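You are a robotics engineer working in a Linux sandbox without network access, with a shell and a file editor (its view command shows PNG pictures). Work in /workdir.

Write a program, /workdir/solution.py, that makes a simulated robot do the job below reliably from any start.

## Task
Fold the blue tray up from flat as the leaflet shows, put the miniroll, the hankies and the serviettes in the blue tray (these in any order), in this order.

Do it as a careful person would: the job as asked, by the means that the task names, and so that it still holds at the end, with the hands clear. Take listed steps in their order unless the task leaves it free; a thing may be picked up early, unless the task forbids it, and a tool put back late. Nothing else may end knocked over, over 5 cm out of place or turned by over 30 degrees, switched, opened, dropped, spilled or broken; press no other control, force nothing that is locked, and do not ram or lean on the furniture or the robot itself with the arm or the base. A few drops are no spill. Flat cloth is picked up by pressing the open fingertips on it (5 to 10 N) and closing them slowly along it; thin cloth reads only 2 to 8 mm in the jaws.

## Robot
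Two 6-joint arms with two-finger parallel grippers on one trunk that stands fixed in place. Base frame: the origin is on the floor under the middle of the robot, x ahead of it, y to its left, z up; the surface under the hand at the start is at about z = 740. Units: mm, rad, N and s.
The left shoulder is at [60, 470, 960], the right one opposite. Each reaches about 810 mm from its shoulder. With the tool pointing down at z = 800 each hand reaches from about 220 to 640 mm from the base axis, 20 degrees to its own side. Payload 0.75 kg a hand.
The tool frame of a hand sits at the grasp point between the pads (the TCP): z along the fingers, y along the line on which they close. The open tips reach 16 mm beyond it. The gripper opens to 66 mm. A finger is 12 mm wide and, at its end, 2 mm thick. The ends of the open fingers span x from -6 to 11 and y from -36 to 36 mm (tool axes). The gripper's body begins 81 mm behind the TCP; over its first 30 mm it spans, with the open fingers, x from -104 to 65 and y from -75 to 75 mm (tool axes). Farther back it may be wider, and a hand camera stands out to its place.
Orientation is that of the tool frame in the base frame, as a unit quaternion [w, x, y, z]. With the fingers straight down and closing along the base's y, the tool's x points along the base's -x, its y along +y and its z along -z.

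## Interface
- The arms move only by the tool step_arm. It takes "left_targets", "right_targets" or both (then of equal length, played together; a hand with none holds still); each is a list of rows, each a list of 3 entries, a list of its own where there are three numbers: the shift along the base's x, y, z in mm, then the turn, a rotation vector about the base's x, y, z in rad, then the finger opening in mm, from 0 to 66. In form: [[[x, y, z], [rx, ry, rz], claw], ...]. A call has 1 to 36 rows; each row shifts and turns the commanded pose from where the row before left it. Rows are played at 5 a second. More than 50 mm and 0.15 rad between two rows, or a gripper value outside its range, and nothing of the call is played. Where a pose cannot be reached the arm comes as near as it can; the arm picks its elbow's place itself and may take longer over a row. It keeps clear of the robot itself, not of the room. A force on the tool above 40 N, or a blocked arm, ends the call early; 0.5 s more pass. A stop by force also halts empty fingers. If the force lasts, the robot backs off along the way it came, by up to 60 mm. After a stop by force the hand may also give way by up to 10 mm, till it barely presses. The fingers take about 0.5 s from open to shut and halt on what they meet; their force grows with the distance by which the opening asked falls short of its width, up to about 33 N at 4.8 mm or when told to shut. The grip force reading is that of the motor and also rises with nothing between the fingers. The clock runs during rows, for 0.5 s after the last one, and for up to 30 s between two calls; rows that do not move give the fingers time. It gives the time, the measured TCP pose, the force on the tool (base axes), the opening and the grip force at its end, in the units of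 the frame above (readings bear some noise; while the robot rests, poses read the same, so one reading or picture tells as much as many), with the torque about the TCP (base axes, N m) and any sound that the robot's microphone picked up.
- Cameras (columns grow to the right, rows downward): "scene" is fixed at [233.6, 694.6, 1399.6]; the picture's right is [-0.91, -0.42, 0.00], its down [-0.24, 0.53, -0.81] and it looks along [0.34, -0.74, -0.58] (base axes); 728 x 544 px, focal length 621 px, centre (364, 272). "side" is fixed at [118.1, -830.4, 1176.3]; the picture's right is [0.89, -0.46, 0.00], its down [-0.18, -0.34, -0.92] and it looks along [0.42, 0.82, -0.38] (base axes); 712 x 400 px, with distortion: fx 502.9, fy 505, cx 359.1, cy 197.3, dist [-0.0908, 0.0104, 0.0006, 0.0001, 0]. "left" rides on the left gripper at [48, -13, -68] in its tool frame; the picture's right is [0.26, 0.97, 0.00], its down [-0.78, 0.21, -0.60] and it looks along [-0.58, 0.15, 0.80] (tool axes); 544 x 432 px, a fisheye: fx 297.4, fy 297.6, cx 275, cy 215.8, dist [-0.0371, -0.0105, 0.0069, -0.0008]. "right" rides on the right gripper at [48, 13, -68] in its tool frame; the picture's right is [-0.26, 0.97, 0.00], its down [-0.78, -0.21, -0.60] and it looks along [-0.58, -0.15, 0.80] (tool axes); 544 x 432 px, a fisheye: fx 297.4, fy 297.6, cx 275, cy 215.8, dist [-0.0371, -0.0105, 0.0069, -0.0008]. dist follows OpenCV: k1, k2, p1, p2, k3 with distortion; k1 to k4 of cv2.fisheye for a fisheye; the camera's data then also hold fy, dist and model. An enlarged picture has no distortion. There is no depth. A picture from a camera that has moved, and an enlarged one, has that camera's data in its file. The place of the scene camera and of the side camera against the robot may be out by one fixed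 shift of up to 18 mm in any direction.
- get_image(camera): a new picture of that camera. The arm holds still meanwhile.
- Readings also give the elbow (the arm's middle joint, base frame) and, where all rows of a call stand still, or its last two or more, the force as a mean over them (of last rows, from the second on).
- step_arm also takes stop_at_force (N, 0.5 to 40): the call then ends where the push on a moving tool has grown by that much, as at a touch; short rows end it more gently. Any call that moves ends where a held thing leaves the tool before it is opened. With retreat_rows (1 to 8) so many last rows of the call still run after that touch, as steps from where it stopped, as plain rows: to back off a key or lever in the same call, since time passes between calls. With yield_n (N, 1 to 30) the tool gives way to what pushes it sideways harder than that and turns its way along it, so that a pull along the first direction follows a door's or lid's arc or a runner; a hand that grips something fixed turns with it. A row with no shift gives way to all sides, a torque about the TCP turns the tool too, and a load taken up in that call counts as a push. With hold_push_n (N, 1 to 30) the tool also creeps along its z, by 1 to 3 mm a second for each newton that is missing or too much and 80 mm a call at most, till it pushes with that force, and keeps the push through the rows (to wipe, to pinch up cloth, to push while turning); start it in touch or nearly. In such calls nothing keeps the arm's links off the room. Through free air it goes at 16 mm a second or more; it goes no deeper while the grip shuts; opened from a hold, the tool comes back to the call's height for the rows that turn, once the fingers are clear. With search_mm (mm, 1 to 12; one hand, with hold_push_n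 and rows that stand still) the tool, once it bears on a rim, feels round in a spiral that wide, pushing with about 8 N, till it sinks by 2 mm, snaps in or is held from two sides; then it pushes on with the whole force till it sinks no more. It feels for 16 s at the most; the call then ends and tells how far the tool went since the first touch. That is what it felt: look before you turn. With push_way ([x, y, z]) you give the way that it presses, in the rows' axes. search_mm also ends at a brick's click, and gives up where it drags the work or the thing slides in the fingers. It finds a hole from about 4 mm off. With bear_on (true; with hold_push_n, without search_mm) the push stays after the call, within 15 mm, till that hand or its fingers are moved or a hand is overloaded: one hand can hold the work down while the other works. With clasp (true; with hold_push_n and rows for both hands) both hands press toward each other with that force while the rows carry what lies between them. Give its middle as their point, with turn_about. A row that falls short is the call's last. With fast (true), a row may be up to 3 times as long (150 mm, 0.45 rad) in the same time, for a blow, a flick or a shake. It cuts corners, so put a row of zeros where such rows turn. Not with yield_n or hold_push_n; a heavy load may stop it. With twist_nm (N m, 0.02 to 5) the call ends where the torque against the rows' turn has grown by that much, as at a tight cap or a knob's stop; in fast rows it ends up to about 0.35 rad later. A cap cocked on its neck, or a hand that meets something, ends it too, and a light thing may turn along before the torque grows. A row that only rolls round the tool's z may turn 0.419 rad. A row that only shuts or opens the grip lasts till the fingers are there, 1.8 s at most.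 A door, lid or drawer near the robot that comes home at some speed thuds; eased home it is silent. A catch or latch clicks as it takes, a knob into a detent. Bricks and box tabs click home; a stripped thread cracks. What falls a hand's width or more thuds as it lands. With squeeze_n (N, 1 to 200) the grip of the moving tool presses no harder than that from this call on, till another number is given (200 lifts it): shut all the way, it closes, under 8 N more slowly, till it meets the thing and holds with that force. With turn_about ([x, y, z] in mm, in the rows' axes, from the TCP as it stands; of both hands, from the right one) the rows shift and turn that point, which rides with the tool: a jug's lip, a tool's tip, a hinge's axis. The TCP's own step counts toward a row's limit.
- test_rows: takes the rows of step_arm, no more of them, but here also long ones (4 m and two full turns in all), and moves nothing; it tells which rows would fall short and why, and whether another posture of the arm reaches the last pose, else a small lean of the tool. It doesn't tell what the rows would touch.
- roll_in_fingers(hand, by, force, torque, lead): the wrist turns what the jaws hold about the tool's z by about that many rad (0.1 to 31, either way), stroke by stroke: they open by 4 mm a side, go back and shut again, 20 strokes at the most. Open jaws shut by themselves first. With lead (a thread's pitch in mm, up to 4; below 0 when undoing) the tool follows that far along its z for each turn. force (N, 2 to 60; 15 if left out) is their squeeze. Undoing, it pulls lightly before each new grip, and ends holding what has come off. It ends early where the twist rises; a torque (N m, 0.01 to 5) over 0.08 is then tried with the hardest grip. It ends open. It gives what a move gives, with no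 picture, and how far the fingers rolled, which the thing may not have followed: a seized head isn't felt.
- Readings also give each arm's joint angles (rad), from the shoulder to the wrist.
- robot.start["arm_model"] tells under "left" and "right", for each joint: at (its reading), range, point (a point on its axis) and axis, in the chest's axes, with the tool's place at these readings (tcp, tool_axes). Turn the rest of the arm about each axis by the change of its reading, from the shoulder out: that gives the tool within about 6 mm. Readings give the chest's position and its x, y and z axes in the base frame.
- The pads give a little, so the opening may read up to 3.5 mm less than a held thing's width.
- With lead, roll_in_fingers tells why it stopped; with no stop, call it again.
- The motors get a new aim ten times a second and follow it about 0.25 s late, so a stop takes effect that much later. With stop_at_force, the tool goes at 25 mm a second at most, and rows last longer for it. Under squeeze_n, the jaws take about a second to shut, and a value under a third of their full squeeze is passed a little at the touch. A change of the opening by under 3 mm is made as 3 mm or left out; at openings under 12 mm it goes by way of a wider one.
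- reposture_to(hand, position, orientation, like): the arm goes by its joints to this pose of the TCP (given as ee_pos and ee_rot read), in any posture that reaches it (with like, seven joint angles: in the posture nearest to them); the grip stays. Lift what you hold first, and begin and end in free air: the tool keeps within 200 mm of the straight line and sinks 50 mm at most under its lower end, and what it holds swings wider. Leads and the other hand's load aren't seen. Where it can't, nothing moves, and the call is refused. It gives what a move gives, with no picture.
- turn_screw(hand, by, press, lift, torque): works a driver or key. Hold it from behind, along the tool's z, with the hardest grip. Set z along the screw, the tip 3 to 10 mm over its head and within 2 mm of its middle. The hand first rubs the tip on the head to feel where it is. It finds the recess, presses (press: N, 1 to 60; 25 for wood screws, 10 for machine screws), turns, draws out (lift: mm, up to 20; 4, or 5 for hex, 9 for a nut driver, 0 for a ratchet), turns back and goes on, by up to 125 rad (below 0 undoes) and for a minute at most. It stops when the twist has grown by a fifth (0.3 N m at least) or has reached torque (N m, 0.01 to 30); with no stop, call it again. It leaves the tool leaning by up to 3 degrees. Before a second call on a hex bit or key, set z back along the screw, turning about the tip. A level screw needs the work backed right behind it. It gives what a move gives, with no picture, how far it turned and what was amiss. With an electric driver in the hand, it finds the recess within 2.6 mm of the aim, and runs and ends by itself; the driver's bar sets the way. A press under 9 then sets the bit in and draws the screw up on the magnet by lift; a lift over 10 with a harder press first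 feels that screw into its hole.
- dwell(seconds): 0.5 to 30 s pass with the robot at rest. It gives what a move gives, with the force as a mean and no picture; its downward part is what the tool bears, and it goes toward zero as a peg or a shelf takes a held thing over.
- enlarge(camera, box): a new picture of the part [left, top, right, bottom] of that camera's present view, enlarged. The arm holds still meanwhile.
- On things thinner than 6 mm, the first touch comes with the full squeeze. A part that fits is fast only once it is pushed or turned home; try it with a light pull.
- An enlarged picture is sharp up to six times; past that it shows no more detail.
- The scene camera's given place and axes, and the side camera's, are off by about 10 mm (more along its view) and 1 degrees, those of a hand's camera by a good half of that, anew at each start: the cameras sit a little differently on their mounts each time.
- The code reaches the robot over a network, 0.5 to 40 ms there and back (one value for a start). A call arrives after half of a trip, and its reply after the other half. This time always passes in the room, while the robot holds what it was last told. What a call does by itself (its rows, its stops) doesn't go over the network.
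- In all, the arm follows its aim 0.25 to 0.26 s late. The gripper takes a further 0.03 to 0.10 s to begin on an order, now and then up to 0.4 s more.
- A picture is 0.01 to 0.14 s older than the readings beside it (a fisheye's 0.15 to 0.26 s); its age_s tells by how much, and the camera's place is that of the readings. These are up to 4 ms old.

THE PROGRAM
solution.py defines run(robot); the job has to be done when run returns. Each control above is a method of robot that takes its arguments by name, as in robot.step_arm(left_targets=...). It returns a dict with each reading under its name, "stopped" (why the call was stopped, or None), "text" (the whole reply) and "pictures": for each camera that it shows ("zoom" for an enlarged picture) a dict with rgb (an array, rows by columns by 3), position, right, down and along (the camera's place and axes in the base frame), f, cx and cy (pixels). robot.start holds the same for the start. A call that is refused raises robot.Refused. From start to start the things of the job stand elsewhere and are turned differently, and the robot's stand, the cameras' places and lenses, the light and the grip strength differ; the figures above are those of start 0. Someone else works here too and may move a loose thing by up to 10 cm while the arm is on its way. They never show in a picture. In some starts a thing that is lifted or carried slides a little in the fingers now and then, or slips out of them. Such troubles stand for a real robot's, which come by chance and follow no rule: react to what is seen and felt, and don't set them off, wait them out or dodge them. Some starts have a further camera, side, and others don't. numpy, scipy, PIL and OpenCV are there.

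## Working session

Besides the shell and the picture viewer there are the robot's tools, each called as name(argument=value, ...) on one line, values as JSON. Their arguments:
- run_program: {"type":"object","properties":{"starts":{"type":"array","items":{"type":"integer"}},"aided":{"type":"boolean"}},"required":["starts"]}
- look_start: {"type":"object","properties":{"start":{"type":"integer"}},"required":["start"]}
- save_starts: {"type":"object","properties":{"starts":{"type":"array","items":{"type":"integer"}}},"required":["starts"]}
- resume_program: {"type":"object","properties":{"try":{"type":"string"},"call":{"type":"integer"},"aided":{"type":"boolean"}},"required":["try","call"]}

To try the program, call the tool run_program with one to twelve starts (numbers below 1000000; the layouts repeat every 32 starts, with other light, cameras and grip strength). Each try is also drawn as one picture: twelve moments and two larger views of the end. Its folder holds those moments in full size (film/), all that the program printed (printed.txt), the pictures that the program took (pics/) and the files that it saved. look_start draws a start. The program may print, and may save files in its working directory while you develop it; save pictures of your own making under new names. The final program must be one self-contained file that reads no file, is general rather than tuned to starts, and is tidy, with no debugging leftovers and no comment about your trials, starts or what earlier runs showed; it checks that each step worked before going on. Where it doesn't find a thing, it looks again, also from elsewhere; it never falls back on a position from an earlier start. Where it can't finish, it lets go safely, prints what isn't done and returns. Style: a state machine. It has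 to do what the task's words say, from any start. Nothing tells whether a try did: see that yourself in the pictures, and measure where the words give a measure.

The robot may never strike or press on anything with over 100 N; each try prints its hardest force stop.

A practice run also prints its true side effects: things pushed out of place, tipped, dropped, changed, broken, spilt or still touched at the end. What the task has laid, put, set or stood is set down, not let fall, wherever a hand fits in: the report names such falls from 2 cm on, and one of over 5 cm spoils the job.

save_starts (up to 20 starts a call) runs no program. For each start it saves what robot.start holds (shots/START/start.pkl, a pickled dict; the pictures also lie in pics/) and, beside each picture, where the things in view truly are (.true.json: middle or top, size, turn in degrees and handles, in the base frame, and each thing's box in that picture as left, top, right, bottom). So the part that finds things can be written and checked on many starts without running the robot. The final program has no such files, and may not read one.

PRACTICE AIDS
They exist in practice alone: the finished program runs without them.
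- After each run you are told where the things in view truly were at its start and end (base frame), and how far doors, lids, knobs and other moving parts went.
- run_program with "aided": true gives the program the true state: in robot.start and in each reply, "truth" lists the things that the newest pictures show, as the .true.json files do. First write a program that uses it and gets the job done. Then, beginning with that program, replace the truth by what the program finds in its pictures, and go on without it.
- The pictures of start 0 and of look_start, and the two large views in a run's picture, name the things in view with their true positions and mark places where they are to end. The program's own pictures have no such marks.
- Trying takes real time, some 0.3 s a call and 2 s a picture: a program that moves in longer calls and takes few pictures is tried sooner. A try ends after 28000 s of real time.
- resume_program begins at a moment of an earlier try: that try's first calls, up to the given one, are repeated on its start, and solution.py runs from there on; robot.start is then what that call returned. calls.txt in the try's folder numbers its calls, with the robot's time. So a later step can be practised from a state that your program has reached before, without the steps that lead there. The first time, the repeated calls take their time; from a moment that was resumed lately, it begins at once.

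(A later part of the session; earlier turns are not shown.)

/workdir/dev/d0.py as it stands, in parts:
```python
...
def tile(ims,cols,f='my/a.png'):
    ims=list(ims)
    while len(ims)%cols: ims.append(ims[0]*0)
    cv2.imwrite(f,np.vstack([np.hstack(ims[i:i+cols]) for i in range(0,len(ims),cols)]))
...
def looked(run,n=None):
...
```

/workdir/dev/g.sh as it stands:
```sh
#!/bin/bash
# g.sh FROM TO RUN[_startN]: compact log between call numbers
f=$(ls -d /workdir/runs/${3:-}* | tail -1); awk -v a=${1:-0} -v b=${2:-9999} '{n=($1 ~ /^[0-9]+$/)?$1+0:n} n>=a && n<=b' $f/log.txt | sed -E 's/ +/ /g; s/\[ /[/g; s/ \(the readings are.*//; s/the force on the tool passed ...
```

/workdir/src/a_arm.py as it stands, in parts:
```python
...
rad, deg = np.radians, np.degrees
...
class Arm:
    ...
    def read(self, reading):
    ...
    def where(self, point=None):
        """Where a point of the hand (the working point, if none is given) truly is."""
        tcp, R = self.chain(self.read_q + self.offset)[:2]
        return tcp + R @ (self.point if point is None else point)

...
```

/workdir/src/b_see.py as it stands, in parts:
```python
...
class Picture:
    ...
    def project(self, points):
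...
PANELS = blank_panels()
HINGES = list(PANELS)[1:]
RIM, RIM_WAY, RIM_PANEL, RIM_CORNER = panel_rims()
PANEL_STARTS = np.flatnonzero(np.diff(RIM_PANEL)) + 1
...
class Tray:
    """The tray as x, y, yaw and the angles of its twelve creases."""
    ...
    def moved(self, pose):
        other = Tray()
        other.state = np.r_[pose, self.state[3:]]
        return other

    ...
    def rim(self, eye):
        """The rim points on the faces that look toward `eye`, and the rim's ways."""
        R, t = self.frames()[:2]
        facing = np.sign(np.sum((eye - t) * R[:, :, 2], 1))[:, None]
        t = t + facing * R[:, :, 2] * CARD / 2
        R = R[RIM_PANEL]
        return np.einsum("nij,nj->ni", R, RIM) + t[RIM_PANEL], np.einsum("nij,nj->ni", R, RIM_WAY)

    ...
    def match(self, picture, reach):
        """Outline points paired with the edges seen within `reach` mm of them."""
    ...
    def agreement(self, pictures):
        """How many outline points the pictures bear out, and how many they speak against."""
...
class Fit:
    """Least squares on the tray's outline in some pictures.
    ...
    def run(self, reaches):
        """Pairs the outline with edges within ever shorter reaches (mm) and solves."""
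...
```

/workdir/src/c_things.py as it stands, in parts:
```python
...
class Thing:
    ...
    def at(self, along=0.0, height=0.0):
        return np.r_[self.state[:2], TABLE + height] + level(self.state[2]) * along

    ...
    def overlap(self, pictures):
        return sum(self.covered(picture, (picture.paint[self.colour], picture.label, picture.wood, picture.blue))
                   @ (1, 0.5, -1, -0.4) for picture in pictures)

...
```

```bash
cd /workdir && W=260 dev/g.sh 223 312 063_start63 | grep -v "rise\|travel\|descend\|press\|STATE \(judge\|decide\|check\)" | sed -E 's/ (liw|riw)=[0-9\/]+//g; s/ \| h.*//' | cut -c1-190
```

```text
223 t313 w614 STATE approach ('ear', ('ear', 1, -1), 'right') 
 SEE tray [393.7 -2.0 -8.6] err [1.7 -3.0 -0.6] fw=86/87 bw=94/92 lfe=-12/-15 lbe=-39/-38 low=0/2 rfe=-12/-13 rbe=-39/-36 agree [(94, 0), (38, 0), (38, 1)]
232 t328 w634 STATE fold_ear 
 233 t329 fold_ear r[87.4 -134.9 48.9] lag[1.6 -0.7 0.7] r0.5 F[1 1 3] q0.2 w43.6 fw=86 bw=94 lfe=-12 lbe=-39 rfe=-12 rbe=-39
 234 t330 fold_ear r[75.5 -140.9 48.3] lag[0.7 -0.7 1.0] r0.4 F[4 2 0] q0.2 w1.9 fw=86 bw=89 lfe=-12 lbe=-39 rfe=-12 rbe=-12
 235 t335 fold_ear r[57.3 -70.3 49.5] lag[-1.3 -0.2 1.9] r2.6 F[-10 -14 6] q0.4 w2.9 fw=86 bw=86 lfe=-12 lbe=-39 rfe=-12 rbe=160
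 237 t343 fold_ear r[31.9 -104.1 81.7] lag[0.0 0.9 -1.3] r0.4 F[1 1 -5] q0.2 w24.0 fw=86 bw=88 lfe=-12 lbe=-39 rfe=-12 rbe=93
 SEE tray [394.2 -1.8 -8.6] err [1.2 -2.8 -0.6] fw=86/87 bw=88/88 lfe=-12/-15 lbe=-39/-39 low=0/2 rfe=-12/-13 rbe=93/93 row=0/2 agree [(99, 0), (1, 0), (38, 0)]
241 t345 w669 STATE approach ('ear', ('ear', -1, -1), 'right') 
244 t351 w677 STATE fold_ear 
 245 t352 fold_ear r[-77.2 -139.0 47.0] lag[-0.7 1.1 -0.0] r0.4 F[1 0 3] q0.2 w43.0 fw=86 bw=88 lfe=-12 lbe=-39 rfe=-12 rbe=93
 246 t354 fold_ear r[-74.7 -139.3 47.3] lag[0.1 0.9 0.0] r0.2 F[-3 -4 3] q0.1 w1.9 fw=89 bw=88 lfe=-12 lbe=-39 rfe=-12 rbe=93
 247 t359 fold_ear r[-51.2 -72.9 48.0] lag[7.4 -2.8 0.4] r4.8 F[0 -1 6] q0.6 w3.4 fw=88 bw=88 lfe=-12 lbe=-39 rfe=152 rbe=93
 249 t367 fold_ear r[-28.1 -104.3 84.2] lag[3.8 0.7 1.2] r0.6 F[0 2 -6] q0.2 w24.0 fw=87 bw=88 lfe=-12 lbe=-39 rfe=88 rbe=93
 SEE tray [394.5 -1.5 -8.6] err [1.5 -2.5 -0.6] fw=87/90 bw=88/88 lfe=-12/-15 lbe=-39/-39 low=0/2 rfe=88/90 rbe=93/93 row=0/2 agree [(93, 0), (1, 0), (23, 0)]
253 t369 w709 STATE approach ('ear', ('ear', -1, 1), 'left') 
 SEE tray [395.3 -3.6 -8.5] err [2.3 -3.6 -0.5] fw=87/90 bw=88/87 lfe=-12/-15 lbe=-39/-38 low=0/2 rfe=88/90 rbe=93/93 agree [(66, 0), (29, 0), (27, 0)]
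262 t380 w722 STATE fold_ear 
 263 t381 fold_ear l[-76.1 138.8 48.6] lag[-0.7 -1.0 1.1] r0.3 F[1 -1 3] q0.3 w43.9 fw=87 bw=88 lfe=-12 lbe=-39 rfe=88 rbe=93
 264 t382 fold_ear l[-74.7 140.1 47.5] lag[0.1 -0.1 0.3] r0.2 F[-4 3 5] q0.2 w2.2 fw=87 bw=88 lfe=-13 lbe=-39 rfe=88 rbe=93
 265 t388 fold_ear l[-54.9 74.1 48.5] lag[3.7 4.0 1.0] r3.6 F[10 -9 -4] q0.6 w2.7 fw=86 bw=88 lfe=157 lbe=-39 rfe=88 rbe=93
 267 t396 fold_ear l[-33.6 105.4 83.2] lag[-1.7 0.4 0.2] r0.4 F[-1 0 -5] q0.2 w24.0 fw=87 bw=88 lfe=91 lbe=-39 rfe=88 rbe=93
 SEE tray [396.8 -1.0 -8.4] err [1.8 -3.0 -0.4] fw=87/75 bw=88/87 lfe=91/40 lbe=-39/-38 low=0/2 rfe=88/90 rbe=93/93 row=0/2 agree [(70, 0), (33, 14), (3, 0)]
271 t397 w747 STATE approach ('ear', ('ear', -1, 1), 'left') 
274 t402 w754 STATE fold_ear 
 275 t403 fold_ear l[-51.9 133.8 51.6] lag[-0.0 1.0 0.9] r0.1 F[1 -1 3] q0.2 w43.9 fw=87 bw=88 lfe=91 lbe=-39 rfe=88 rbe=93
 276 t404 fold_ear l[-45.2 134.8 47.7] lag[-0.9 2.0 -0.1] r0.3 F[-2 3 2] q0.2 w0.0 fw=87 bw=88 lfe=91 lbe=-39 rfe=88 rbe=93
 277 t405 fold_ear l[-44.7 134.6 47.9] lag[-0.3 1.9 0.1] r0.3 F[-6 5 2] q0.2 w44.2 fw=87 bw=88 lfe=91 lbe=-39 rfe=88 rbe=93
 SEE tray [397.2 -0.2 -8.3] err [1.2 -4.2 -0.3] fw=87/71 bw=88/87 lfe=91/43 lbe=-39/-38 low=0/2 rfe=88/90 rbe=92/93 agree [(79, 0), (69, 0), (59, 0)]
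282 t411 w771 STATE approach ('ear', ('ear', -1, 1), 'left') 
 SEE tray [397.5 0.6 -8.5] err [1.5 -3.4 -0.5] fw=87/71 bw=88/87 lfe=91/43 lbe=-39/-39 low=0/2 rfe=88/90 rbe=92/93 row=0/2 agree [(82, 1), (31, 4), (17, 0)]
290 t422 w787 STATE fold_ear 
 291 t422 fold_ear l[-49.3 130.9 50.0] lag[0.9 -0.4 -1.0] r0.3 F[2 -1 2] q0.2 w43.0 fw=87 bw=88 lfe=96 lbe=-39 rfe=88 rbe=92
 292 t424 fold_ear l[-43.3 131.3 46.1] lag[-0.6 0.0 -1.7] r0.2 F[-6 5 1] q0.2 w0.0 fw=87 bw=88 lfe=91 lbe=-39 rfe=88 rbe=92
 293 t425 fold_ear l[-42.8 131.5 46.3] lag[-0.1 0.2 -1.6] r0.4 F[-6 6 2] q0.2 w44.5 fw=88 bw=88 lfe=97 lbe=-39 rfe=88 rbe=92
 SEE tray [400.6 3.8 -8.2] err [1.6 -4.2 -0.2] fw=87/76 bw=88/87 lfe=91/45 lbe=-39/-38 low=0/2 rfe=88/90 rbe=92/93 agree [(75, 0), (66, 0), (58, 0)]
298 t431 w803 STATE approach ('ear', ('ear', -1, 1), 'left') 
 SEE tray [400.8 4.8 -8.4] err [1.8 -3.2 -0.4] fw=87/79 bw=88/88 lfe=91/45 lbe=-39/-39 low=0/2 rfe=88/90 rbe=92/93 row=0/2 agree [(77, 0), (32, 0), (25, 7)]
306 t442 w820 STATE fold_ear 
 307 t442 fold_ear l[-50.4 131.3 48.5] lag[-1.0 0.9 -2.6] r0.4 F[-1 0 3] q0.2 w43.9 fw=87 bw=88 lfe=95 lbe=-39 rfe=88 rbe=92
 308 t443 fold_ear l[-42.9 132.2 44.8] lag[-1.1 1.8 -3.0] r0.5 F[-7 5 1] q0.1 w0.0 fw=87 bw=88 lfe=91 lbe=-39 rfe=88 rbe=92
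 309 t444 fold_ear l[-42.8 131.9 44.9] lag[-1.0 1.5 -2.9] r0.5 F[-6 4 2] q0.2 w44.2 fw=88 bw=88 lfe=96 lbe=-39 rfe=88 rbe=92
 312 t451 open_hands l[-60.5 215.0 170.6] lag[-0.5 0.0 0.6] r0.2 F[8 -1 -1] q0.3 w64.2 r[-60.5 -215.3 168.6] lag[-0.5 -0.3 -1.4] r0.4 F[4 5 -3] q0.2 w65.1
```

```bash
cd /workdir && cat dev/t8.py dev/t10.py; ls runs/063_start63/look_2[6-9]*; cat > dev/t23.py <<'EOF'
exec(open('dev/d0.py').read())
ims=[]
for n in sys.argv[2:]:
    L=looked(sys.argv[1],int(n)); T=L.true.moved(L.tray.state[:3])
    print(n,'belief',L.tray.overlap(L.pics),[L.tray.agreement([p]) for p in L.pics],'true',T.overlap(L.pics),[T.agreement([p]) for p in L.pics], [(int(L.tray.overlap([p])),int(T.overlap([p]))) for p in L.pics])
    for p in L.pics:
        im=p.data['rgb'].copy()
        for t,c in ((L.tray,(255,0,0)),(T,(0,255,0))):
            for poly in np.split(p.project(t.rim(p.position)[0]),PANEL_STARTS): cv2.polylines(im,[(poly*16).astype(np.int32)],True,c,1,cv2.LINE_AA,4)
        if not p.arm:
            c=p.project(L.tray.at(0,0,0)).astype(int); im=cv2.resize(im[max(c[1]-120,0):c[1]+120,max(c[0]-150,0):c[0]+150],(544,432))
        ims.append(im[...,::-1])
tile(ims,3)
EOF
python3 dev/t23.py 063_start63 271 282
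```

```text
exec(open('dev/d0.py').read())
L=looked(sys.argv[1],int(sys.argv[2])); print(deg(L.tray.state[3:]),deg(L.true.state[3:]),L.a,sep='\n')
Fit(L.tray,L.tray.state.copy(),np.full(15,1e-4),L.pics).run((6,3))
tile([drawim(L.tray,p,620) for p in L.pics],3)
exec(open('dev/d0.py').read())
def chain(run):
    job=Job.__new__(Job); job.tray=Tray(); last=None; E=[]
    for f in sorted(glob.glob(f'runs/{run}*/look_*.pkl')):
        L=looked(f)
        if last is None: job.tray.state[:]=L.before
        elif abs(L.before[:3]-last[:3]).max()>1e-6: job.tray.state[:3]=L.before[:3]
        last=L.tray.state
        outcomes=L.a[0] if L.a else ({},); loose=L.a[1] if len(L.a)>1 else L.k.get('loose',0)
        if 'FIX' in globals(): outcomes=FIX(outcomes)
        ok=job.locate(L.pics,outcomes,loose); s=job.tray.state; t=L.true.state.copy()
        if 'blue tray inside' in L.T:
            d=np.array(L.T['blue tray inside'].get('top',L.T['blue tray inside'].get('centre')))[:2]-t[:2]
            if d[0]<0: t[3:]=[L.true.state[3+HINGES.index((h[0],*[-x for x in h[1:]]))] for h in HINGES]
        e=np.r_[s[:2]-t[:2],wrapped(deg(s[2]-t[2]),180)]; E.append(e)
        if V: print(f[-7:-4],ok,e,np.round(deg(s[3:]-t[3:])).astype(int),[tuple(map(int,job.tray.agreement([p]))) for p in L.pics])
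    E=np.array(E); print(run,'mean',E.mean(0),'sd',E.std(0),'max',abs(E-np.median(E[:5],0)).max(0))
V=len(sys.argv)>2
if __name__=='__main__':
    for r in sys.argv[1].split(','): chain(r)
runs/063_start63/look_271.pkl
runs/063_start63/look_282.pkl
runs/063_start63/look_286.pkl
runs/063_start63/look_298.pkl
271 belief 84976.27268258412 [(np.int64(70), np.int64(0)), (np.int64(34), np.int64(17)), (np.int64(3), np.int64(0))] true 88390.30860486679 [(np.int64(69), np.int64(0)), (np.int64(35), np.int64(0)), (np.int64(3), np.int64(0))] [(29948, 30134), (33837, 36935), (21190, 21319)]
282 belief 127120.14693683834 [(np.int64(79), np.int64(0)), (np.int64(69), np.int64(0)), (np.int64(61), np.int64(0))] true 131996.90687830807 [(np.int64(75), np.int64(0)), (np.int64(67), np.int64(0)), (np.int64(71), np.int64(2))] [(31289, 31874), (51529, 53551), (44301, 46571)]
```

View /workdir/my/a.png

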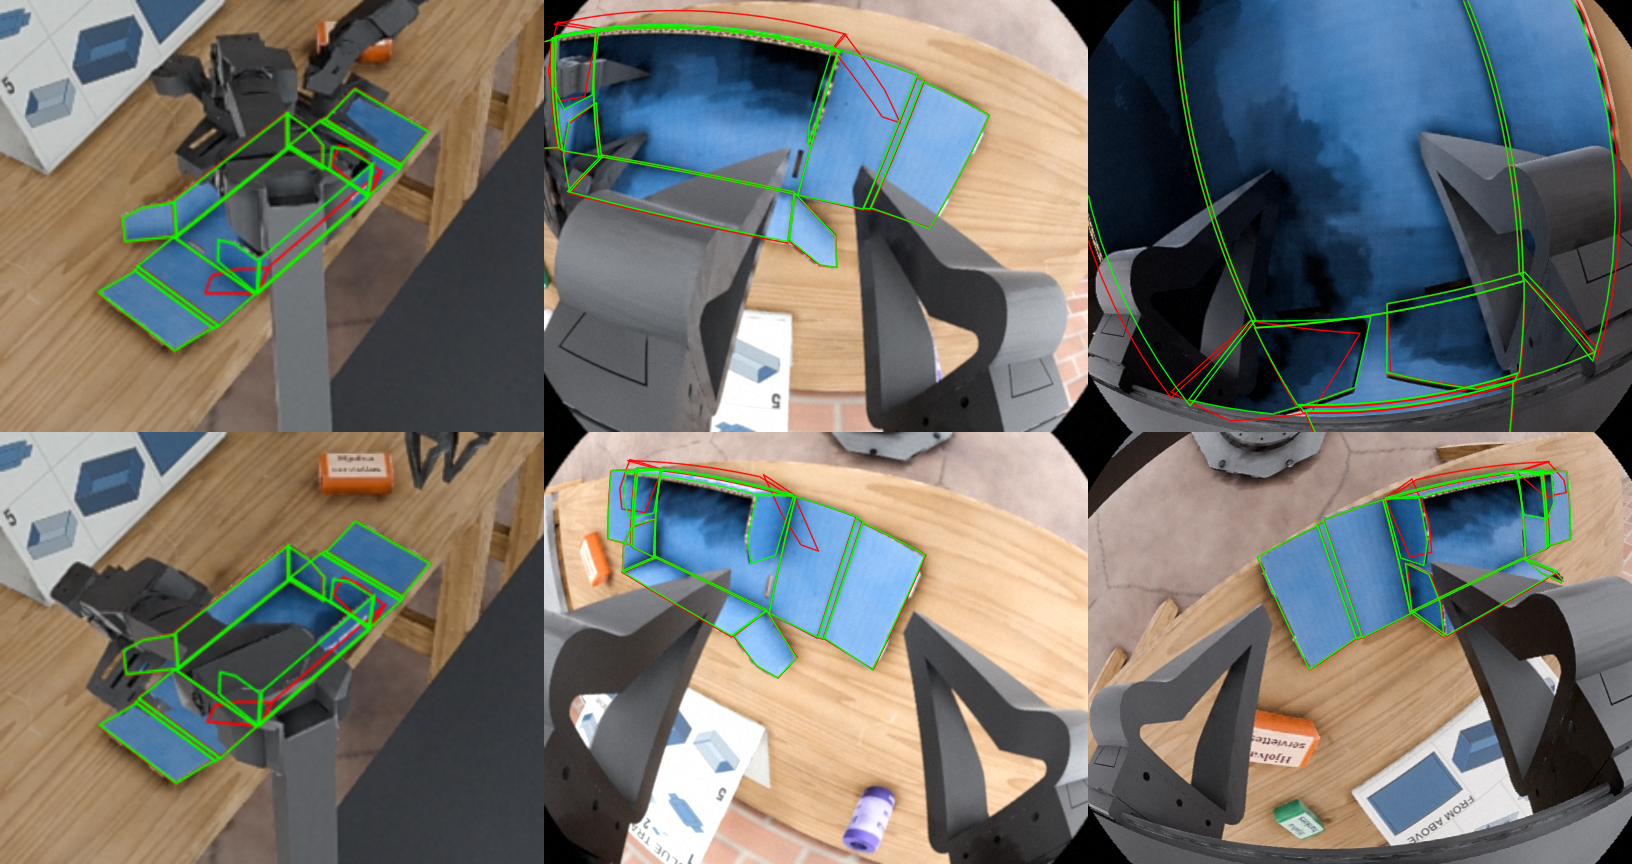

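```bash
cd /workdir && cat > /tmp/t.py <<'EOF'
exec(open('dev/d0.py').read())
for n in (271,282):
  L=looked('063_start63',n); t=Tray(); W=('wall',-1); E=('ear',-1,1); print(L.a)
  for oc in L.a[0]:
    t.state[:]=L.before
    for h,a in oc.items(): t[h]=a
    ch=np.array([h in oc for h in HINGES]); F=Fit(t,t.state.copy(),np.r_[8,8,.05,rad(np.where(ch,8,.7))],L.pics); o='%s ov %d:'%(list(oc.values()),t.overlap(L.pics))
    for r in (14,8,4,3):
        m=[t.match(p,r) for p in L.pics]; k=[int(np.isin(RIM_PANEL[c[0]],[list(PANELS).index(W),list(PANELS).index(E),list(PANELS).index(('ear',-1,-1))]).sum()) for c in m]
        F.run((r,)); o+=' %s (%.0f %.0f)'%(k,t[W],t[E])
    print(o,int(t.overlap(L.pics)))
EOF
python3 /tmp/t.py
```

```text
([{('ear', -1, 1): 90, ('wall', -1): 88}, {('ear', -1, 1): 45, ('wall', -1): 88}], 0)
[90, 88] ov 87810: [5, 0, 0] (79 90) [8, 0, 1] (74 90) [8, 0, 0] (73 90) [10, 0, 0] (70 90) 82985
[45, 88] ov 87180: [5, 0, 0] (79 45) [9, 0, 1] (72 44) [12, 1, 0] (70 48) [0, 1, 0] (75 40) 84569
([{('ear', -1, 1): 39.53023714247424, ('wall', -1): 74.99916206512445}, {('ear', -1, 1): -40, ('wall', -1): 74.99916206512445}, {('ear', -1, 1): 0, ('wall', -1): 74.99916206512445}, {('ear', -1, 1): 45, ('wall', -1): 74.99916206512445}, {('ear', -1, 1): 90, ('wall', -1): 74.99916206512445}], 60)
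[39.53023714247424, 74.99916206512445] ov 129139: [9, 0, 0] (67 40) [0, 2, 3] (78 22) [7, 0, 0] (72 40) [10, 0, 1] (71 43) 127160
[-40, 74.99916206512445] ov 124813: [9, 0, 0] (67 -40) [0, 0, 4] (75 -40) [8, 0, 0] (70 -40) [0, 0, 0] (75 -40) 124603
[0, 74.99916206512445] ov 128551: [10, 0, 0] (67 -0) [0, 2, 3] (77 -1) [9, 0, 0] (70 1) [0, 3, 3] (76 -1) 129473
[45, 74.99916206512445] ov 128982: [9, 0, 0] (67 45) [0, 2, 5] (75 28) [8, 0, 0] (70 45) [0, 0, 0] (75 45) 129176
[90, 74.99916206512445] ov 129014: [9, 0, 0] (67 90) [0, 2, 4] (77 92) [8, 0, 0] (71 90) [0, 0, 0] (75 90) 129178
```

```bash
cd /workdir; wc -l src/*; cat dev/b.sh; cat dev/std.sh; cat dev/s.sh; cat dev/g.sh; cat dev/sub.py
```

```text
  268 src/a_arm.py
  388 src/b_see.py
  154 src/c_things.py
  296 src/d_steps.py
  193 src/e_hands.py
  519 src/f_job.py
 1818 total
#!/bin/bash
# b.sh final | b.sh [STOP_AT lambda] [checkpoint file]
cd /workdir; cat src/*.py > solution.py
if [ "$1" != final ]; then
  cat dev/wrap.py >> solution.py
  [ -n "$1" ] && echo "STOP_AT = lambda job, name, spy: $1" >> solution.py
  [ -n "$2" ] && echo "RESUME = '$(cat $2)'" >> solution.py
  [ -n "$3" ] && echo "PATCH = '''$3'''" >> solution.py
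fi
python3 -c "import ast;ast.parse(open('solution.py').read())" && wc -l solution.py
#!/bin/bash
/workdir/dev/b.sh "spy.t>900 or job.tries['recovering from a jolt or a slip']>4 or max([0]+[v for k,v in job.tries.items() if str(k)[:4] in ('crea','rais','fold','clos')])>3" "$@"
#!/bin/bash
# s.sh RUN: short summary of each try of a run
for d in /workdir/runs/$1*; do echo "== $(basename $d)"; python3 - $d/log.txt <<'PY'
import sys,re
o=[];last=None;n=0
for l in open(sys.argv[1]):
    m=re.match(r'(\d+) t(\d+) w(\d+) STATE (\w+) ?(.*)',l)
    k=None
    if m:
        c,t,w,s,r=m.groups(); r=re.sub(r"[ '()]|None|\.0",'',r.replace('  ',' ')) if s!='drag' else re.sub(r'\s+',' ',r).replace('.0','').strip()
        if s=='approach' and not r.startswith('drag'): k=c+':'+r.replace('crease','c').replace('left','L').replace('right','R').replace('wall,wall','wall').replace('ear,ear','ear').replace('end,inner','end')
        elif s in('drag','recover','fetch','pull','set_aside','search','finish') or s=='survey' and c!='0': k=c+':'+s.upper()+r
    elif '!!' in l:
        k='CLICK' if 'click' in l else 'OUT' if 'out of reach' in l else '!!'+l.strip()[3:110]
    elif 'Traceback' in l: k='TRACEBACK'
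    if k:
        if k==last: n+=1; o[-1]=k+'x%d'%n
        else: o.append(k); n=1
        last=k
print(' '.join(o),'| t',t,'w',w)
PY
done
#!/bin/bash
# g.sh FROM TO RUN[_startN]: compact log between call numbers
f=$(ls -d /workdir/runs/${3:-}* | tail -1); awk -v a=${1:-0} -v b=${2:-9999} '{n=($1 ~ /^[0-9]+$/)?$1+0:n} n>=a && n<=b' $f/log.txt | sed -E 's/ +/ /g; s/\[ /[/g; s/ \(the readings are.*//; s/the force on the tool passed its limit at//' | cut -c1-${W:-190}
def sub(f,a,b):
    f='/workdir/src/'+{'a':'a_arm','b':'b_see','c':'c_things','d':'d_steps','e':'e_hands','f':'f_job'}[f]+'.py'
    s=open(f).read(); assert s.count(a)==1,(f,a,s.count(a)); open(f,'w').write(s.replace(a,b))
def between(f,a,b,new):
    f='/workdir/src/'+{'a':'a_arm','b':'b_see','c':'c_things','d':'d_steps','e':'e_hands','f':'f_job'}[f]+'.py'
    s=open(f).read(); assert s.count(a)==1,(a,s.count(a)); i=s.index(a); j=s.index(b,i); open(f,'w').write(s[:i]+new+s[j:])
```

```bash
cd /workdir; cat src/f_job*
```

```text
# ---------------------------------------------------------------- the job

# Per hand, about the blank: distance to its side, height, azimuth, lean and tilt.
CALIBRATION_VIEWS = ((170, 200, 90, 0, 0), (190, 140, 110, 15, 20), (170, 150, 180, -15, -25),
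                     (190, 150, 180, 15, 10), (170, 170, -135, 25, 0), (165, 150, -90, 30, 15),
                     (160, 135, -90, 10, -15))
# Per hand, over its side of the table: x, distance to its side, height, lean and tilt.
SURVEY_VIEWS = ((280, 330, 280, 0, 0), (420, 430, 260, 0, -15), (380, 230, 240, 10, 0), (260, 470, 250, 25, 10))
FLOOR_END, OVER_RIM = 100.0, 82.0


class GiveUp(Exception):
    """The job cannot be finished."""


class Job:
    """The state machine: each state is a method that returns the next one."""

    def __init__(self, robot):
        self.robot = robot
        self.tray = Tray()
        self.hands = Hands(robot, self.tray)
        self.arms = self.hands.arms
        self.cameras = {"scene": Camera(), **{hand: Camera(arm) for hand, arm in self.arms.items()}}
        self.pictures = [Picture(robot.start["pictures"][name], camera) for name, camera in self.cameras.items()]
        self.things = [Thing("hankies", "green", (105, 50, 26)), Thing("serviettes", "orange", (100, 52, 36)),
                       Thing("miniroll", "purple", (52, 52, 98), is_round=True)]
        self.table = self.step = self.goal = self.thing = self.grip = None
        self.outcomes = [{}]
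        self.done, self.packed = set(), []
        self.tries, self.clicks = collections.Counter(), collections.Counter()

    def run(self):
        state = self.survey
        while state:
            try:
                state = self.enter(state)
            except (GiveUp, self.robot.Refused) as reason:
                return self.abandon(reason)

    def enter(self, state):
        try:
            return state()
        except Jolt:
            self.count("recovering from a jolt or a slip", 14)
            return self.recover

    def count(self, what, limit):
        """Numbers the attempts at something, from 0, and gives up past the limit."""
        self.tries[what] += 1
        if self.tries[what] > limit:
            raise GiveUp(f"too many attempts at {what}")
        return self.tries[what] - 1

    # ------------------------------------------------------------ looking

    def photograph(self, names=("scene", *SIDE)):
        return [Picture(self.robot.get_image(camera=name)["pictures"][name], self.cameras[name]) for name in names]

    def empty_hands(self):
        return [hand for hand in SIDE if not (self.hands.body.carrying and hand == self.grip[0])]

    def view_table(self, number):
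        x, y, z, lean, tilt = SURVEY_VIEWS[number % len(SURVEY_VIEWS)]
        self.hands.travel({hand: (np.array([x, SIDE[hand] * y, TABLE + z]), posture(-X, lean, SIDE[hand] * tilt), 66)
                           for hand in self.empty_hands()})
        return self.photograph()

    def watch_pose(self, hand):
        """Beside the tray, out of the other hand's way, with the tray in view."""
        return self.hands.based((-60, SIDE[hand] * 215, 170), posture(-X, 0, -SIDE[hand] * 25), 66)

    def stand_back(self):
        self.hands.travel({hand: self.watch_pose(hand) for hand in self.empty_hands()})

    def view_tray(self):
        self.stand_back()
        return self.photograph()

    def locate(self, pictures, outcomes, loose):
        """Fits each outcome (new angles of some creases) and keeps the best, the first one favoured."""
        before, found = self.tray.state.copy(), []
        changed = np.array([any(hinge in outcome for outcome in outcomes) for hinge in HINGES])
        for outcome in outcomes:
            self.tray.state[:] = before
            for hinge, angle in outcome.items():
                self.tray[hinge] = angle
            if loose > 10:
                climb(self.tray.state, np.r_[loose, loose, loose / 200, np.zeros(len(HINGES))],
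                      lambda: self.tray.overlap(pictures), 3, loyalty=150)
            doubt = np.r_[8, 8, 0.05, rad(np.where(changed, 8, 0.7))]
            Fit(self.tray, self.tray.state.copy(), doubt, pictures).run((14, 8, 4, 3))
            found.append(self.tray.moved(self.tray.state[:3]))
        pose = max(found, key=lambda tray: tray.overlap(pictures)).state[:3]
        self.tray.state[:] = max(found, key=lambda tray: tray.moved(pose).overlap(pictures)
                                 + 500 * (tray is found[0])).state
        good, bad = self.tray.agreement(pictures)
        if good > 20 and bad < 0.3 * good:
            return True
        self.tray.state[:] = before
        return False

    def locate_anew(self, pictures, outcomes):
        """Looks for the tray all over the table."""
        before = self.tray.state.copy()
        find_tray(self.tray, pictures)
        if self.locate(pictures, outcomes, 30) and self.tray.agreement(pictures)[0] > 45:
            return True
        self.tray.state[:] = before
        return False

    def look(self, outcomes=({},), loose=0):
        """Updates the tray and the things from new pictures; looks from elsewhere if they don't fit."""
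        self.pictures = self.photograph()
        for number in range(len(SURVEY_VIEWS) + 1):
            if self.locate(self.pictures, outcomes, loose) or self.locate_anew(self.pictures, outcomes):
                break
            self.pictures, loose = self.view_table(number - 1) if number else self.view_tray(), 60
        else:
            raise GiveUp("the tray is not to be made out")
        for thing in self.loose_things():
            held = self.hands.body.carrying and thing is self.thing
            if not held and (not thing.known or thing.gone_from(self.pictures)):
                thing.known = thing.find(self.pictures, self.table)

    def survey(self):
        """Finds the blank and, from its known outline, the errors of the arms and cameras."""
        number = self.count("finding the blank", 4)
        pictures = self.pictures + self.view_table(number)
        self.pictures = []
        find_tray(self.tray, pictures)
        fit = lambda reaches: Fit(self.tray, self.tray.state.copy(), np.r_[40, 40, 0.2, np.full(len(HINGES), 1e-4)],
                                  pictures, calibrating=True).run(reaches)
        fit((40, 30, 20, 12, 6))
        if self.tray.agreement(pictures)[0] < 60:
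            return self.survey
        for y, z, azimuth, lean, tilt in CALIBRATION_VIEWS:
            paths = {}
            for hand, side in SIDE.items():
                R = posture(level(rad(side * azimuth)), lean, side * tilt)
                tip = self.tray.at(0, 0, z) + [-25, side * y, 0] + R[:, 2] * [100, 100, 0]
                paths[hand] = [(self.arms[hand].reachable(tip, R, 555), R)]
            self.hands.go(paths, rest=2)
            pictures += self.photograph(SIDE)
        fit((20, 12, 6, 3, 3))
        good, bad = self.tray.agreement(pictures)
        if bad > 0.1 * good:
            return self.survey
        self.table = Table(pictures, self.tray)
        for thing in self.things:
            thing.known = thing.find(pictures[:6], self.table)
        return self.decide

    def search(self):
        """Looks round the table for things that are not where they were."""
        missing = [thing for thing in self.things if not thing.known]
        pictures = self.view_table(self.count("finding the " + missing[0].name, 10))
        for thing in missing:
            thing.known = thing.find(pictures, self.table)
        return self.decide

    # ------------------------------------------------------------ deciding

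    def loose_things(self):
        return [thing for thing in self.things if thing not in self.packed]

    def phases(self):
        """What is left to do, in the leaflet's order, after breaking the creases of the flat flaps."""
        tray, both = self.tray, (-1, 1)
        overfold = lambda sx: min(147 + 3 * self.tries["top", sx], 159)
        packing = Step("pack")
        for thing in self.loose_things():
            packing.poses += pack_step(thing, SIDE[self.hand_for(thing)],
                                       (60,) if thing.is_round else (-50, 22)).poses
        phases = [[[crease_step(("wall", sx), sy) for sy in both] for sx in both]
                  + [[crease_step(("inner", sy), sy)] for sy in both],
                  [[wall_step(sx, sy, max(tray["wall", sx], 8), overfold(sx)) for sy in both] for sx in both],
                  [[ear_step(sx, sy, max(tray["wall", sx], 80), min(tray["ear", sx, sy], 80))]
                   for sy in both for sx in both],
                  [[end_step(sy, tray["outer", sy], tray["top", sy], tray["inner", sy])] for sy in both],
                  [[packing]] if packing.poses else []]
        phases = [[job for job in phase if (job[0].kind, job[0].part) not in self.done] for phase in phases]
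        return [phase for phase in phases if phase]

    def decide(self):
        """Takes the next step that has room where the tray lies; else makes room."""
        if not all(thing.known for thing in self.things):
            return self.search
        phases = self.phases()
        if not phases:
            return self.finish
        last, dragged = self.step and self.step.hand, self.step and self.step.kind == "drag"
        room = Room(self.tray, self.table, self.loose_things() if len(phases) > 1 else [])
        steps = [step for job in phases[0] for step in job]
        self.step = max(steps, key=lambda step: min(room.here(step).min(), 0) + 0.01 * (step.hand == last))
        if room.here(self.step).min() < (-6 if dragged else 0) and not self.packed:
            self.goal, gain, in_the_way = room.choose(phases)
            if in_the_way:
                self.thing = in_the_way[0]
                return self.fetch
            if gain > room.here(self.step).min() + 3:
                self.step = room.drag()
        if self.step.kind == "pack":
            self.goal = None
            self.thing = min(self.loose_things(), key=lambda thing: (
                thing.is_round, not self.in_tray(thing), norm(thing.at() - SHOULDER[self.hand_for(thing)])))
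            return self.fetch
        return self.approach

    # ------------------------------------------------------------ folding

    def approach(self):
        """Brings the hands over their places, looks once more and holds the card down."""
        step, hands = self.step, self.hands
        self.outcomes = [{}]
        holds = {hand: pose for hand, pose in step.holds.items()
                 if step.kind == "drag" or not np.array_equal(hands.pressing.get(hand), pose[0])}
        goals = {hand: hands.based(*pose) for hand, pose in holds.items()}
        if step.hand:
            goals[step.hand] = hands.based(*step.poses[0][1:])
        hands.travel(goals)
        if holds:
            scene = lambda: np.r_[self.tray.at(0, 240, 0), self.tray.at(0, -240, 0),
                                  *(thing.at() for thing in self.things)]
            before = scene()
            self.look()
            if abs(scene() - before).max() > 15 or not all(thing.known for thing in self.things):
                self.count("reaching things that move", 12)
                return self.decide
            if any(norm(self.arms[hand].tip[:2] - tip[:2]) > 80 for hand, (tip, *_) in goals.items()):
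                hands.travel(goals)
            hands.press(holds, 2 if step.kind == "drag" else 8)
        if step.hand:
            hands.descend(step)
        return {"drag": self.drag, "crease": self.crease, "wall": self.raise_wall,
                "ear": self.fold_ear, "end": self.close_end}[step.kind]

    def drag(self):
        self.count("sliding the tray", 16)
        try:
            self.hands.drag(self.step.holds, self.goal, 5.5 * 0.75 ** min(self.tries["stiff"], 3))
        except Jolt:
            self.tries["stiff"] += 1
            raise
        self.hands.rise(SIDE)
        self.look(loose=25)
        return self.decide

    def crease(self):
        hinge = self.step.part
        number = self.count(f"creasing {hinge}", 8)
        self.outcomes = [{hinge: 10}]
        squeeze, force = (14, 12) if hinge[0] == "wall" else (12, 10)
        self.hands.crease(self.step, (2.5, 4.5, 1, 6.5)[number % 4], squeeze, force)
        return self.check

    def raise_wall(self):
        hinge = self.step.part
        self.count(f"raising {hinge}", 7)
        ears = [("ear", hinge[1], sy) for sy in (-1, 1)]
        self.outcomes = [{hinge: wall, **{ear: min(splay, self.tray[ear]) for ear in ears}}
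                         for wall, splay in ((90, -25), (75, -5), (50, 0), (28, 0), (8, 0))]
        self.hands.raise_wall(self.step)
        return self.check

    def fold_ear(self):
        hinge = self.step.part
        self.count(f"folding {hinge}", 5)
        wall = "wall", hinge[1]
        self.outcomes = [{hinge: angle, wall: self.tray[wall]} for angle in (self.tray[hinge], -40, 0, 45, 90)]
        if self.hands.fold_ear(self.step):
            self.outcomes = [{hinge: angle, wall: 88} for angle in (90, 45)]
        else:
            self.stand_back()
        return self.check

    def close_end(self):
        sy = self.step.part[1]
        self.count(f"closing end {sy}", 6)
        self.outcomes = [dict(zip((("outer", sy), ("top", sy), ("inner", sy)), angles))
                         for angles in ((55, 55, 55), (49, 50, 17), (43, 0, 17), (0, 0, 10), (90, 86, 94))]
        self.hands.body.clicks = self.clicks[sy]
        try:
            self.hands.close_end(self.step)
        finally:
            self.clicks[sy] = self.hands.body.clicks
        if self.clicks[sy]:
            self.outcomes.reverse()
        else:
            self.stand_back()
        return self.check

    def check(self):
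        self.hands.rise([self.step.hand])
        self.look(self.outcomes, 0 if self.hands.pressing else 60)
        return self.judge

    def judge(self):
        """Tells from the angles seen whether the step worked; one that fell short stays on the list."""
        step, tray = self.step, self.tray
        self.outcomes = [{}]
        angle, side = tray[step.part], step.part[1]
        if step.kind == "end":
            return self.judge_end
        if {"crease": angle > 10, "wall": angle > 84, "ear": angle > 68 and tray["wall", side] > 81}[step.kind]:
            self.done.add((step.kind, step.part))
        elif step.kind == "wall" and angle > 60:
            self.tries["top", side] += 1
        elif step.kind == "wall" and angle < 20:
            self.done.discard(("crease", step.part))
        return self.decide

    def judge_end(self):
        """An end that is not locked springs open; one that stands without both clicks is pressed again."""
        tray, sy = self.tray, self.step.part[1]
        if tray["outer", sy] > 78:
            for hinge in HINGES:
                if hinge[0] == "wall" or hinge[-1] == sy:
                    tray[hinge] = {"top": 86, "inner": 94}.get(hinge[0], 89)
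            if self.clicks[sy] > 1 or self.tries[f"closing end {sy}"] > 2:
                self.done.add(("end", self.step.part))
        else:
            self.clicks[sy] = 0
            if tray["outer", sy] < 10 and tray["inner", sy] < 7:
                self.done.discard(("crease", self.step.part))
        return self.decide

    # ------------------------------------------------------------ packing

    def hand_for(self, thing):
        if self.in_tray(thing):
            return "left" if thing.is_round else "right"
        return min(SIDE, key=lambda hand: norm(thing.at() - SHOULDER[hand]))

    def in_tray(self, thing):
        return bool((abs(self.tray.local(thing.at())[:2]) < (WALL_HINGE, FLOOR_END)).all())

    def grasp(self, thing, hand):
        """Fingertips, level way of the hand's back and its lean for a thing; whether that is in reach."""
        back = unit((SHOULDER[hand] - thing.at()) * [1, 1, 0])
        free_to_turn = thing.is_round and thing.upright
        if not free_to_turn:
            back = level(thing.state[2]) * np.copysign(1, level(thing.state[2]) @ back)
        for lean in (12, 22, 32, 42) if free_to_turn else (12, 22):
            tip = thing.at(0, grip_height(thing) + CARD * self.in_tray(thing)) - back * 9 * np.tan(rad(lean))
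            if self.arms[hand].stretch(tip, posture(back, -lean)) < REACH:
                return tip, back, lean, True
        return tip, back, lean, False

    def fetch(self):
        """Looks at the thing from close by and picks it up, or first pulls it into reach."""
        thing, hands = self.thing, self.hands
        self.count("picking up the " + thing.name, 12)
        self.outcomes = [{}]
        hand = self.hand_for(thing)
        tip, back, lean, _ = self.grasp(thing, hand)
        R, before = posture(back, -lean), thing.at()
        hands.travel({hand: (tip - R[:, 2] * 125, R, 66), OTHER[hand]: self.watch_pose(OTHER[hand])})
        thing.known = thing.find(self.photograph([hand, "scene"]), self.table)
        if not thing.known or norm(thing.at() - before) > 25:
            return self.decide
        tip, back, lean, in_reach = self.grasp(thing, hand)
        if not in_reach:
            return self.pull
        if norm(back - unit(R[:, 0] * [1, 1, 0])) > 0.4:
            return self.decide
        hands.go({hand: [(None, None, min(thing.size[1] + (10 if self.in_tray(thing) else 16), 66))]})
        if not hands.take(hand, tip, posture(back, -lean), thing.size[1]):
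            return self.recover
        self.grip = hand, tip, back, lean
        return self.set_aside if self.goal is not None else self.set_in_tray

    def pull(self):
        thing = self.thing
        hand = self.hand_for(thing)
        way = (SHOULDER[hand] - thing.at()) * [1, 1, 0]
        for lean in (25, 35, 45):
            tip, R = thing.at(0, thing.size[2] + 6 * np.sin(rad(lean))), posture(unit(way), -lean)
            if self.arms[hand].stretch(tip, R) < REACH:
                break
        if thing.upright or self.arms[hand].stretch(tip, R) > REACH + 20:
            raise GiveUp(f"the {thing.name} lie out of reach")
        shift = unit(way) * (norm(way) - REACH + 25)
        self.hands.travel({hand: (tip, R, 0)})
        self.hands.pull(hand, tip, R, shift)
        thing.state[:2] += shift[:2]
        return self.fetch

    def set_aside(self):
        """Puts the held thing where the folding will not reach it."""
        thing, (hand, *_) = self.thing, self.grip
        arm = self.arms[hand]
        spot = self.table.free_spot(thing, [other for other in self.things if other is not thing],
                                    [self.tray, self.tray.moved(self.goal)], SHOULDER[hand])
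        start, goal = arm.tip, arm.tip + spot - thing.at()
        self.hands.carry(hand, [(start + Z * 46,), (goal + Z * 46,), (goal + Z * 10,)], 20)
        self.hands.carry(hand, [(goal - Z * 2,)], 3)
        self.hands.let_go(hand, 14)
        thing.state[:2] = spot[:2]
        self.hands.rise([hand])
        self.look()
        return self.decide

    def slot(self, thing):
        """Where along the tray to lower a thing, and where to slide it before letting go."""
        filled = max([self.tray.local(other.hull())[:, 1].max() for other in self.packed], default=-FLOOR_END)
        half = thing.size[1] / 2
        if thing.is_round:
            return (min((filled + FLOOR_END) / 2, FLOOR_END - half - (6 if thing.upright else 17)),) * 2
        if not self.packed:
            return (half + 24 - FLOOR_END,) * 2
        snug = sum(other.size[1] for other in self.packed) + 26 + half - FLOOR_END
        return min(filled + 21 + half, FLOOR_END - 22 - half), snug

    def set_in_tray(self):
        """Carries the held thing low to the tray, looks, lifts it over the wall and sets it down."""
        thing, hands, tray = self.thing, self.hands, self.tray
        hand, _, _, lean = self.grip
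        arm, height, setback = self.arms[hand], grip_height(thing), 9 * np.tan(rad(lean))

        def pose(y, above):
            way = unit((SHOULDER[hand] - tray.at(0, y, 0)) * [1, 1, 0])
            way = way if thing.is_round and thing.upright else -tray.axes[:, 0]
            return tray.at(0, y, CARD + height + above) - way * setback, posture(way, -lean)

        start = np.r_[arm.tip[:2], TABLE + height + (OVER_RIM if self.in_tray(thing) else 45)]
        line = np.linspace(start, np.r_[pose(0, 0)[0][:2], start[2]], 60)
        outside = np.linalg.norm(np.maximum(abs(tray.local(line)[:, :2]) - (WALL_HINGE, END_HINGE), 0), axis=1) > 85
        hands.carry(hand, [(arm.reachable(start, arm.R, REACH + 10),)], 12, rest=not outside.any())
        if outside.any():
            hands.carry(hand, [(line[outside][-1], pose(0, 0)[1])], 25, rest=1)
        self.look()
        way = unit(arm.axes()[:, 0] * [1, 1, 0])
        picture = next(picture for picture in self.pictures if picture.arm is arm)
        along, up = thing.find_in_hand(picture, arm.where() + way * setback - Z * height, way)
        setback, sunk = setback + along, max(-up, 0)

        lower_at, leave_at = self.slot(thing)
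        over = pose(lower_at, OVER_RIM + sunk)
        hands.carry(hand, [(np.r_[arm.tip[:2], over[0][2]],), over], 22, free=True)
        hands.carry(hand, [pose(lower_at, 10 + sunk), pose(lower_at, 4 + sunk)], 12)
        if arm.lag()[2] > 14:
            self.count("lowering the " + thing.name, 4)
            hands.carry(hand, [over], 15)
            thing.state[:2] = arm.tip[:2]
            return self.set_in_tray
        hands.carry(hand, [pose(leave_at, 3 + sunk), pose(leave_at, -2)], 4)
        hands.let_go(hand)
        thing.state[:] = *tray.at(0, leave_at, 0)[:2], tray.state[2]
        return self.check_packed

    def recount(self):
        """A packed thing that is seen outside the tray has to be packed again."""
        self.packed = [thing for thing in self.packed
                       if not thing.find(self.pictures, self.table) or self.in_tray(thing)]

    def check_packed(self):
        """A thing counts as packed when it is seen in the tray, leaving room for the others."""
        thing, hand = self.thing, self.grip[0]
        self.hands.rise([hand])
        self.hands.travel({hand: self.hands.based((-25, SIDE[hand] * 25, 160), posture(-X, 0), 66)})
        self.look()
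        self.recount()
        thing.known = thing.find(self.pictures, self.table)
        filled = self.tray.local(thing.hull())[:, 1].max()
        needed = sum(other.size[1] + 6 for other in self.loose_things() if other is not thing)
        if thing.known and self.in_tray(thing) and (thing.is_round or filled + needed < FLOOR_END):
            self.packed.append(thing)
        return self.decide

    # ------------------------------------------------------------ ending

    def open_hands(self):
        """Puts back what is still held, opens both hands a little and lifts them."""
        carrying, self.hands.body.carrying = self.hands.body.carrying, False
        if carrying and self.arms[self.grip[0]].width > 20:
            hand, tip, back, lean = self.grip
            arm, R, over = self.arms[hand], posture(back, -lean), tip + Z * OVER_RIM
            self.hands.go({hand: [(np.r_[arm.tip[:2], over[2]],), (arm.reachable(over, R, REACH + 10), R),
                                  (tip + Z * 14,)]}, 15)
            self.hands.go({hand: [(tip,)]}, 3)
        self.hands.go({hand: [(None, None, min(max(arm.width + 10, 14), 66), NO_PUSH), (None,)]
                       for hand, arm in self.arms.items()}, squeeze_n=200)
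        self.hands.rise(SIDE)

    def recover(self):
        """After a jolt, a slip or a missed grip: lets go, rises and takes stock."""
        self.open_hands()
        if self.table is None:
            return self.survey
        if self.thing and self.thing not in self.packed:
            self.thing.known = False
        self.stand_back()
        self.look(self.outcomes, loose=60)
        return self.judge if self.outcomes[0] else self.decide

    def finish(self):
        """With the hands clear, makes sure that all three things are in the tray."""
        self.stand_back()
        self.look()
        self.recount()
        if self.loose_things():
            return self.decide
        print("The tray is folded; the miniroll, the hankies and the serviettes are in it.")

    def abandon(self, reason):
        try:
            self.open_hands()
        except (Jolt, self.robot.Refused):
            print("The hands could not be moved clear.")
        folded = all(("end", ("inner", sy)) in self.done for sy in (-1, 1))
        left = ["folding the tray"] * (not folded) + ["packing the " + thing.name for thing in self.loose_things()]
        print(f"Stopped: {reason}. Not done: {', '.join(left)}.")


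def run(robot):
    Job(robot).run()
```

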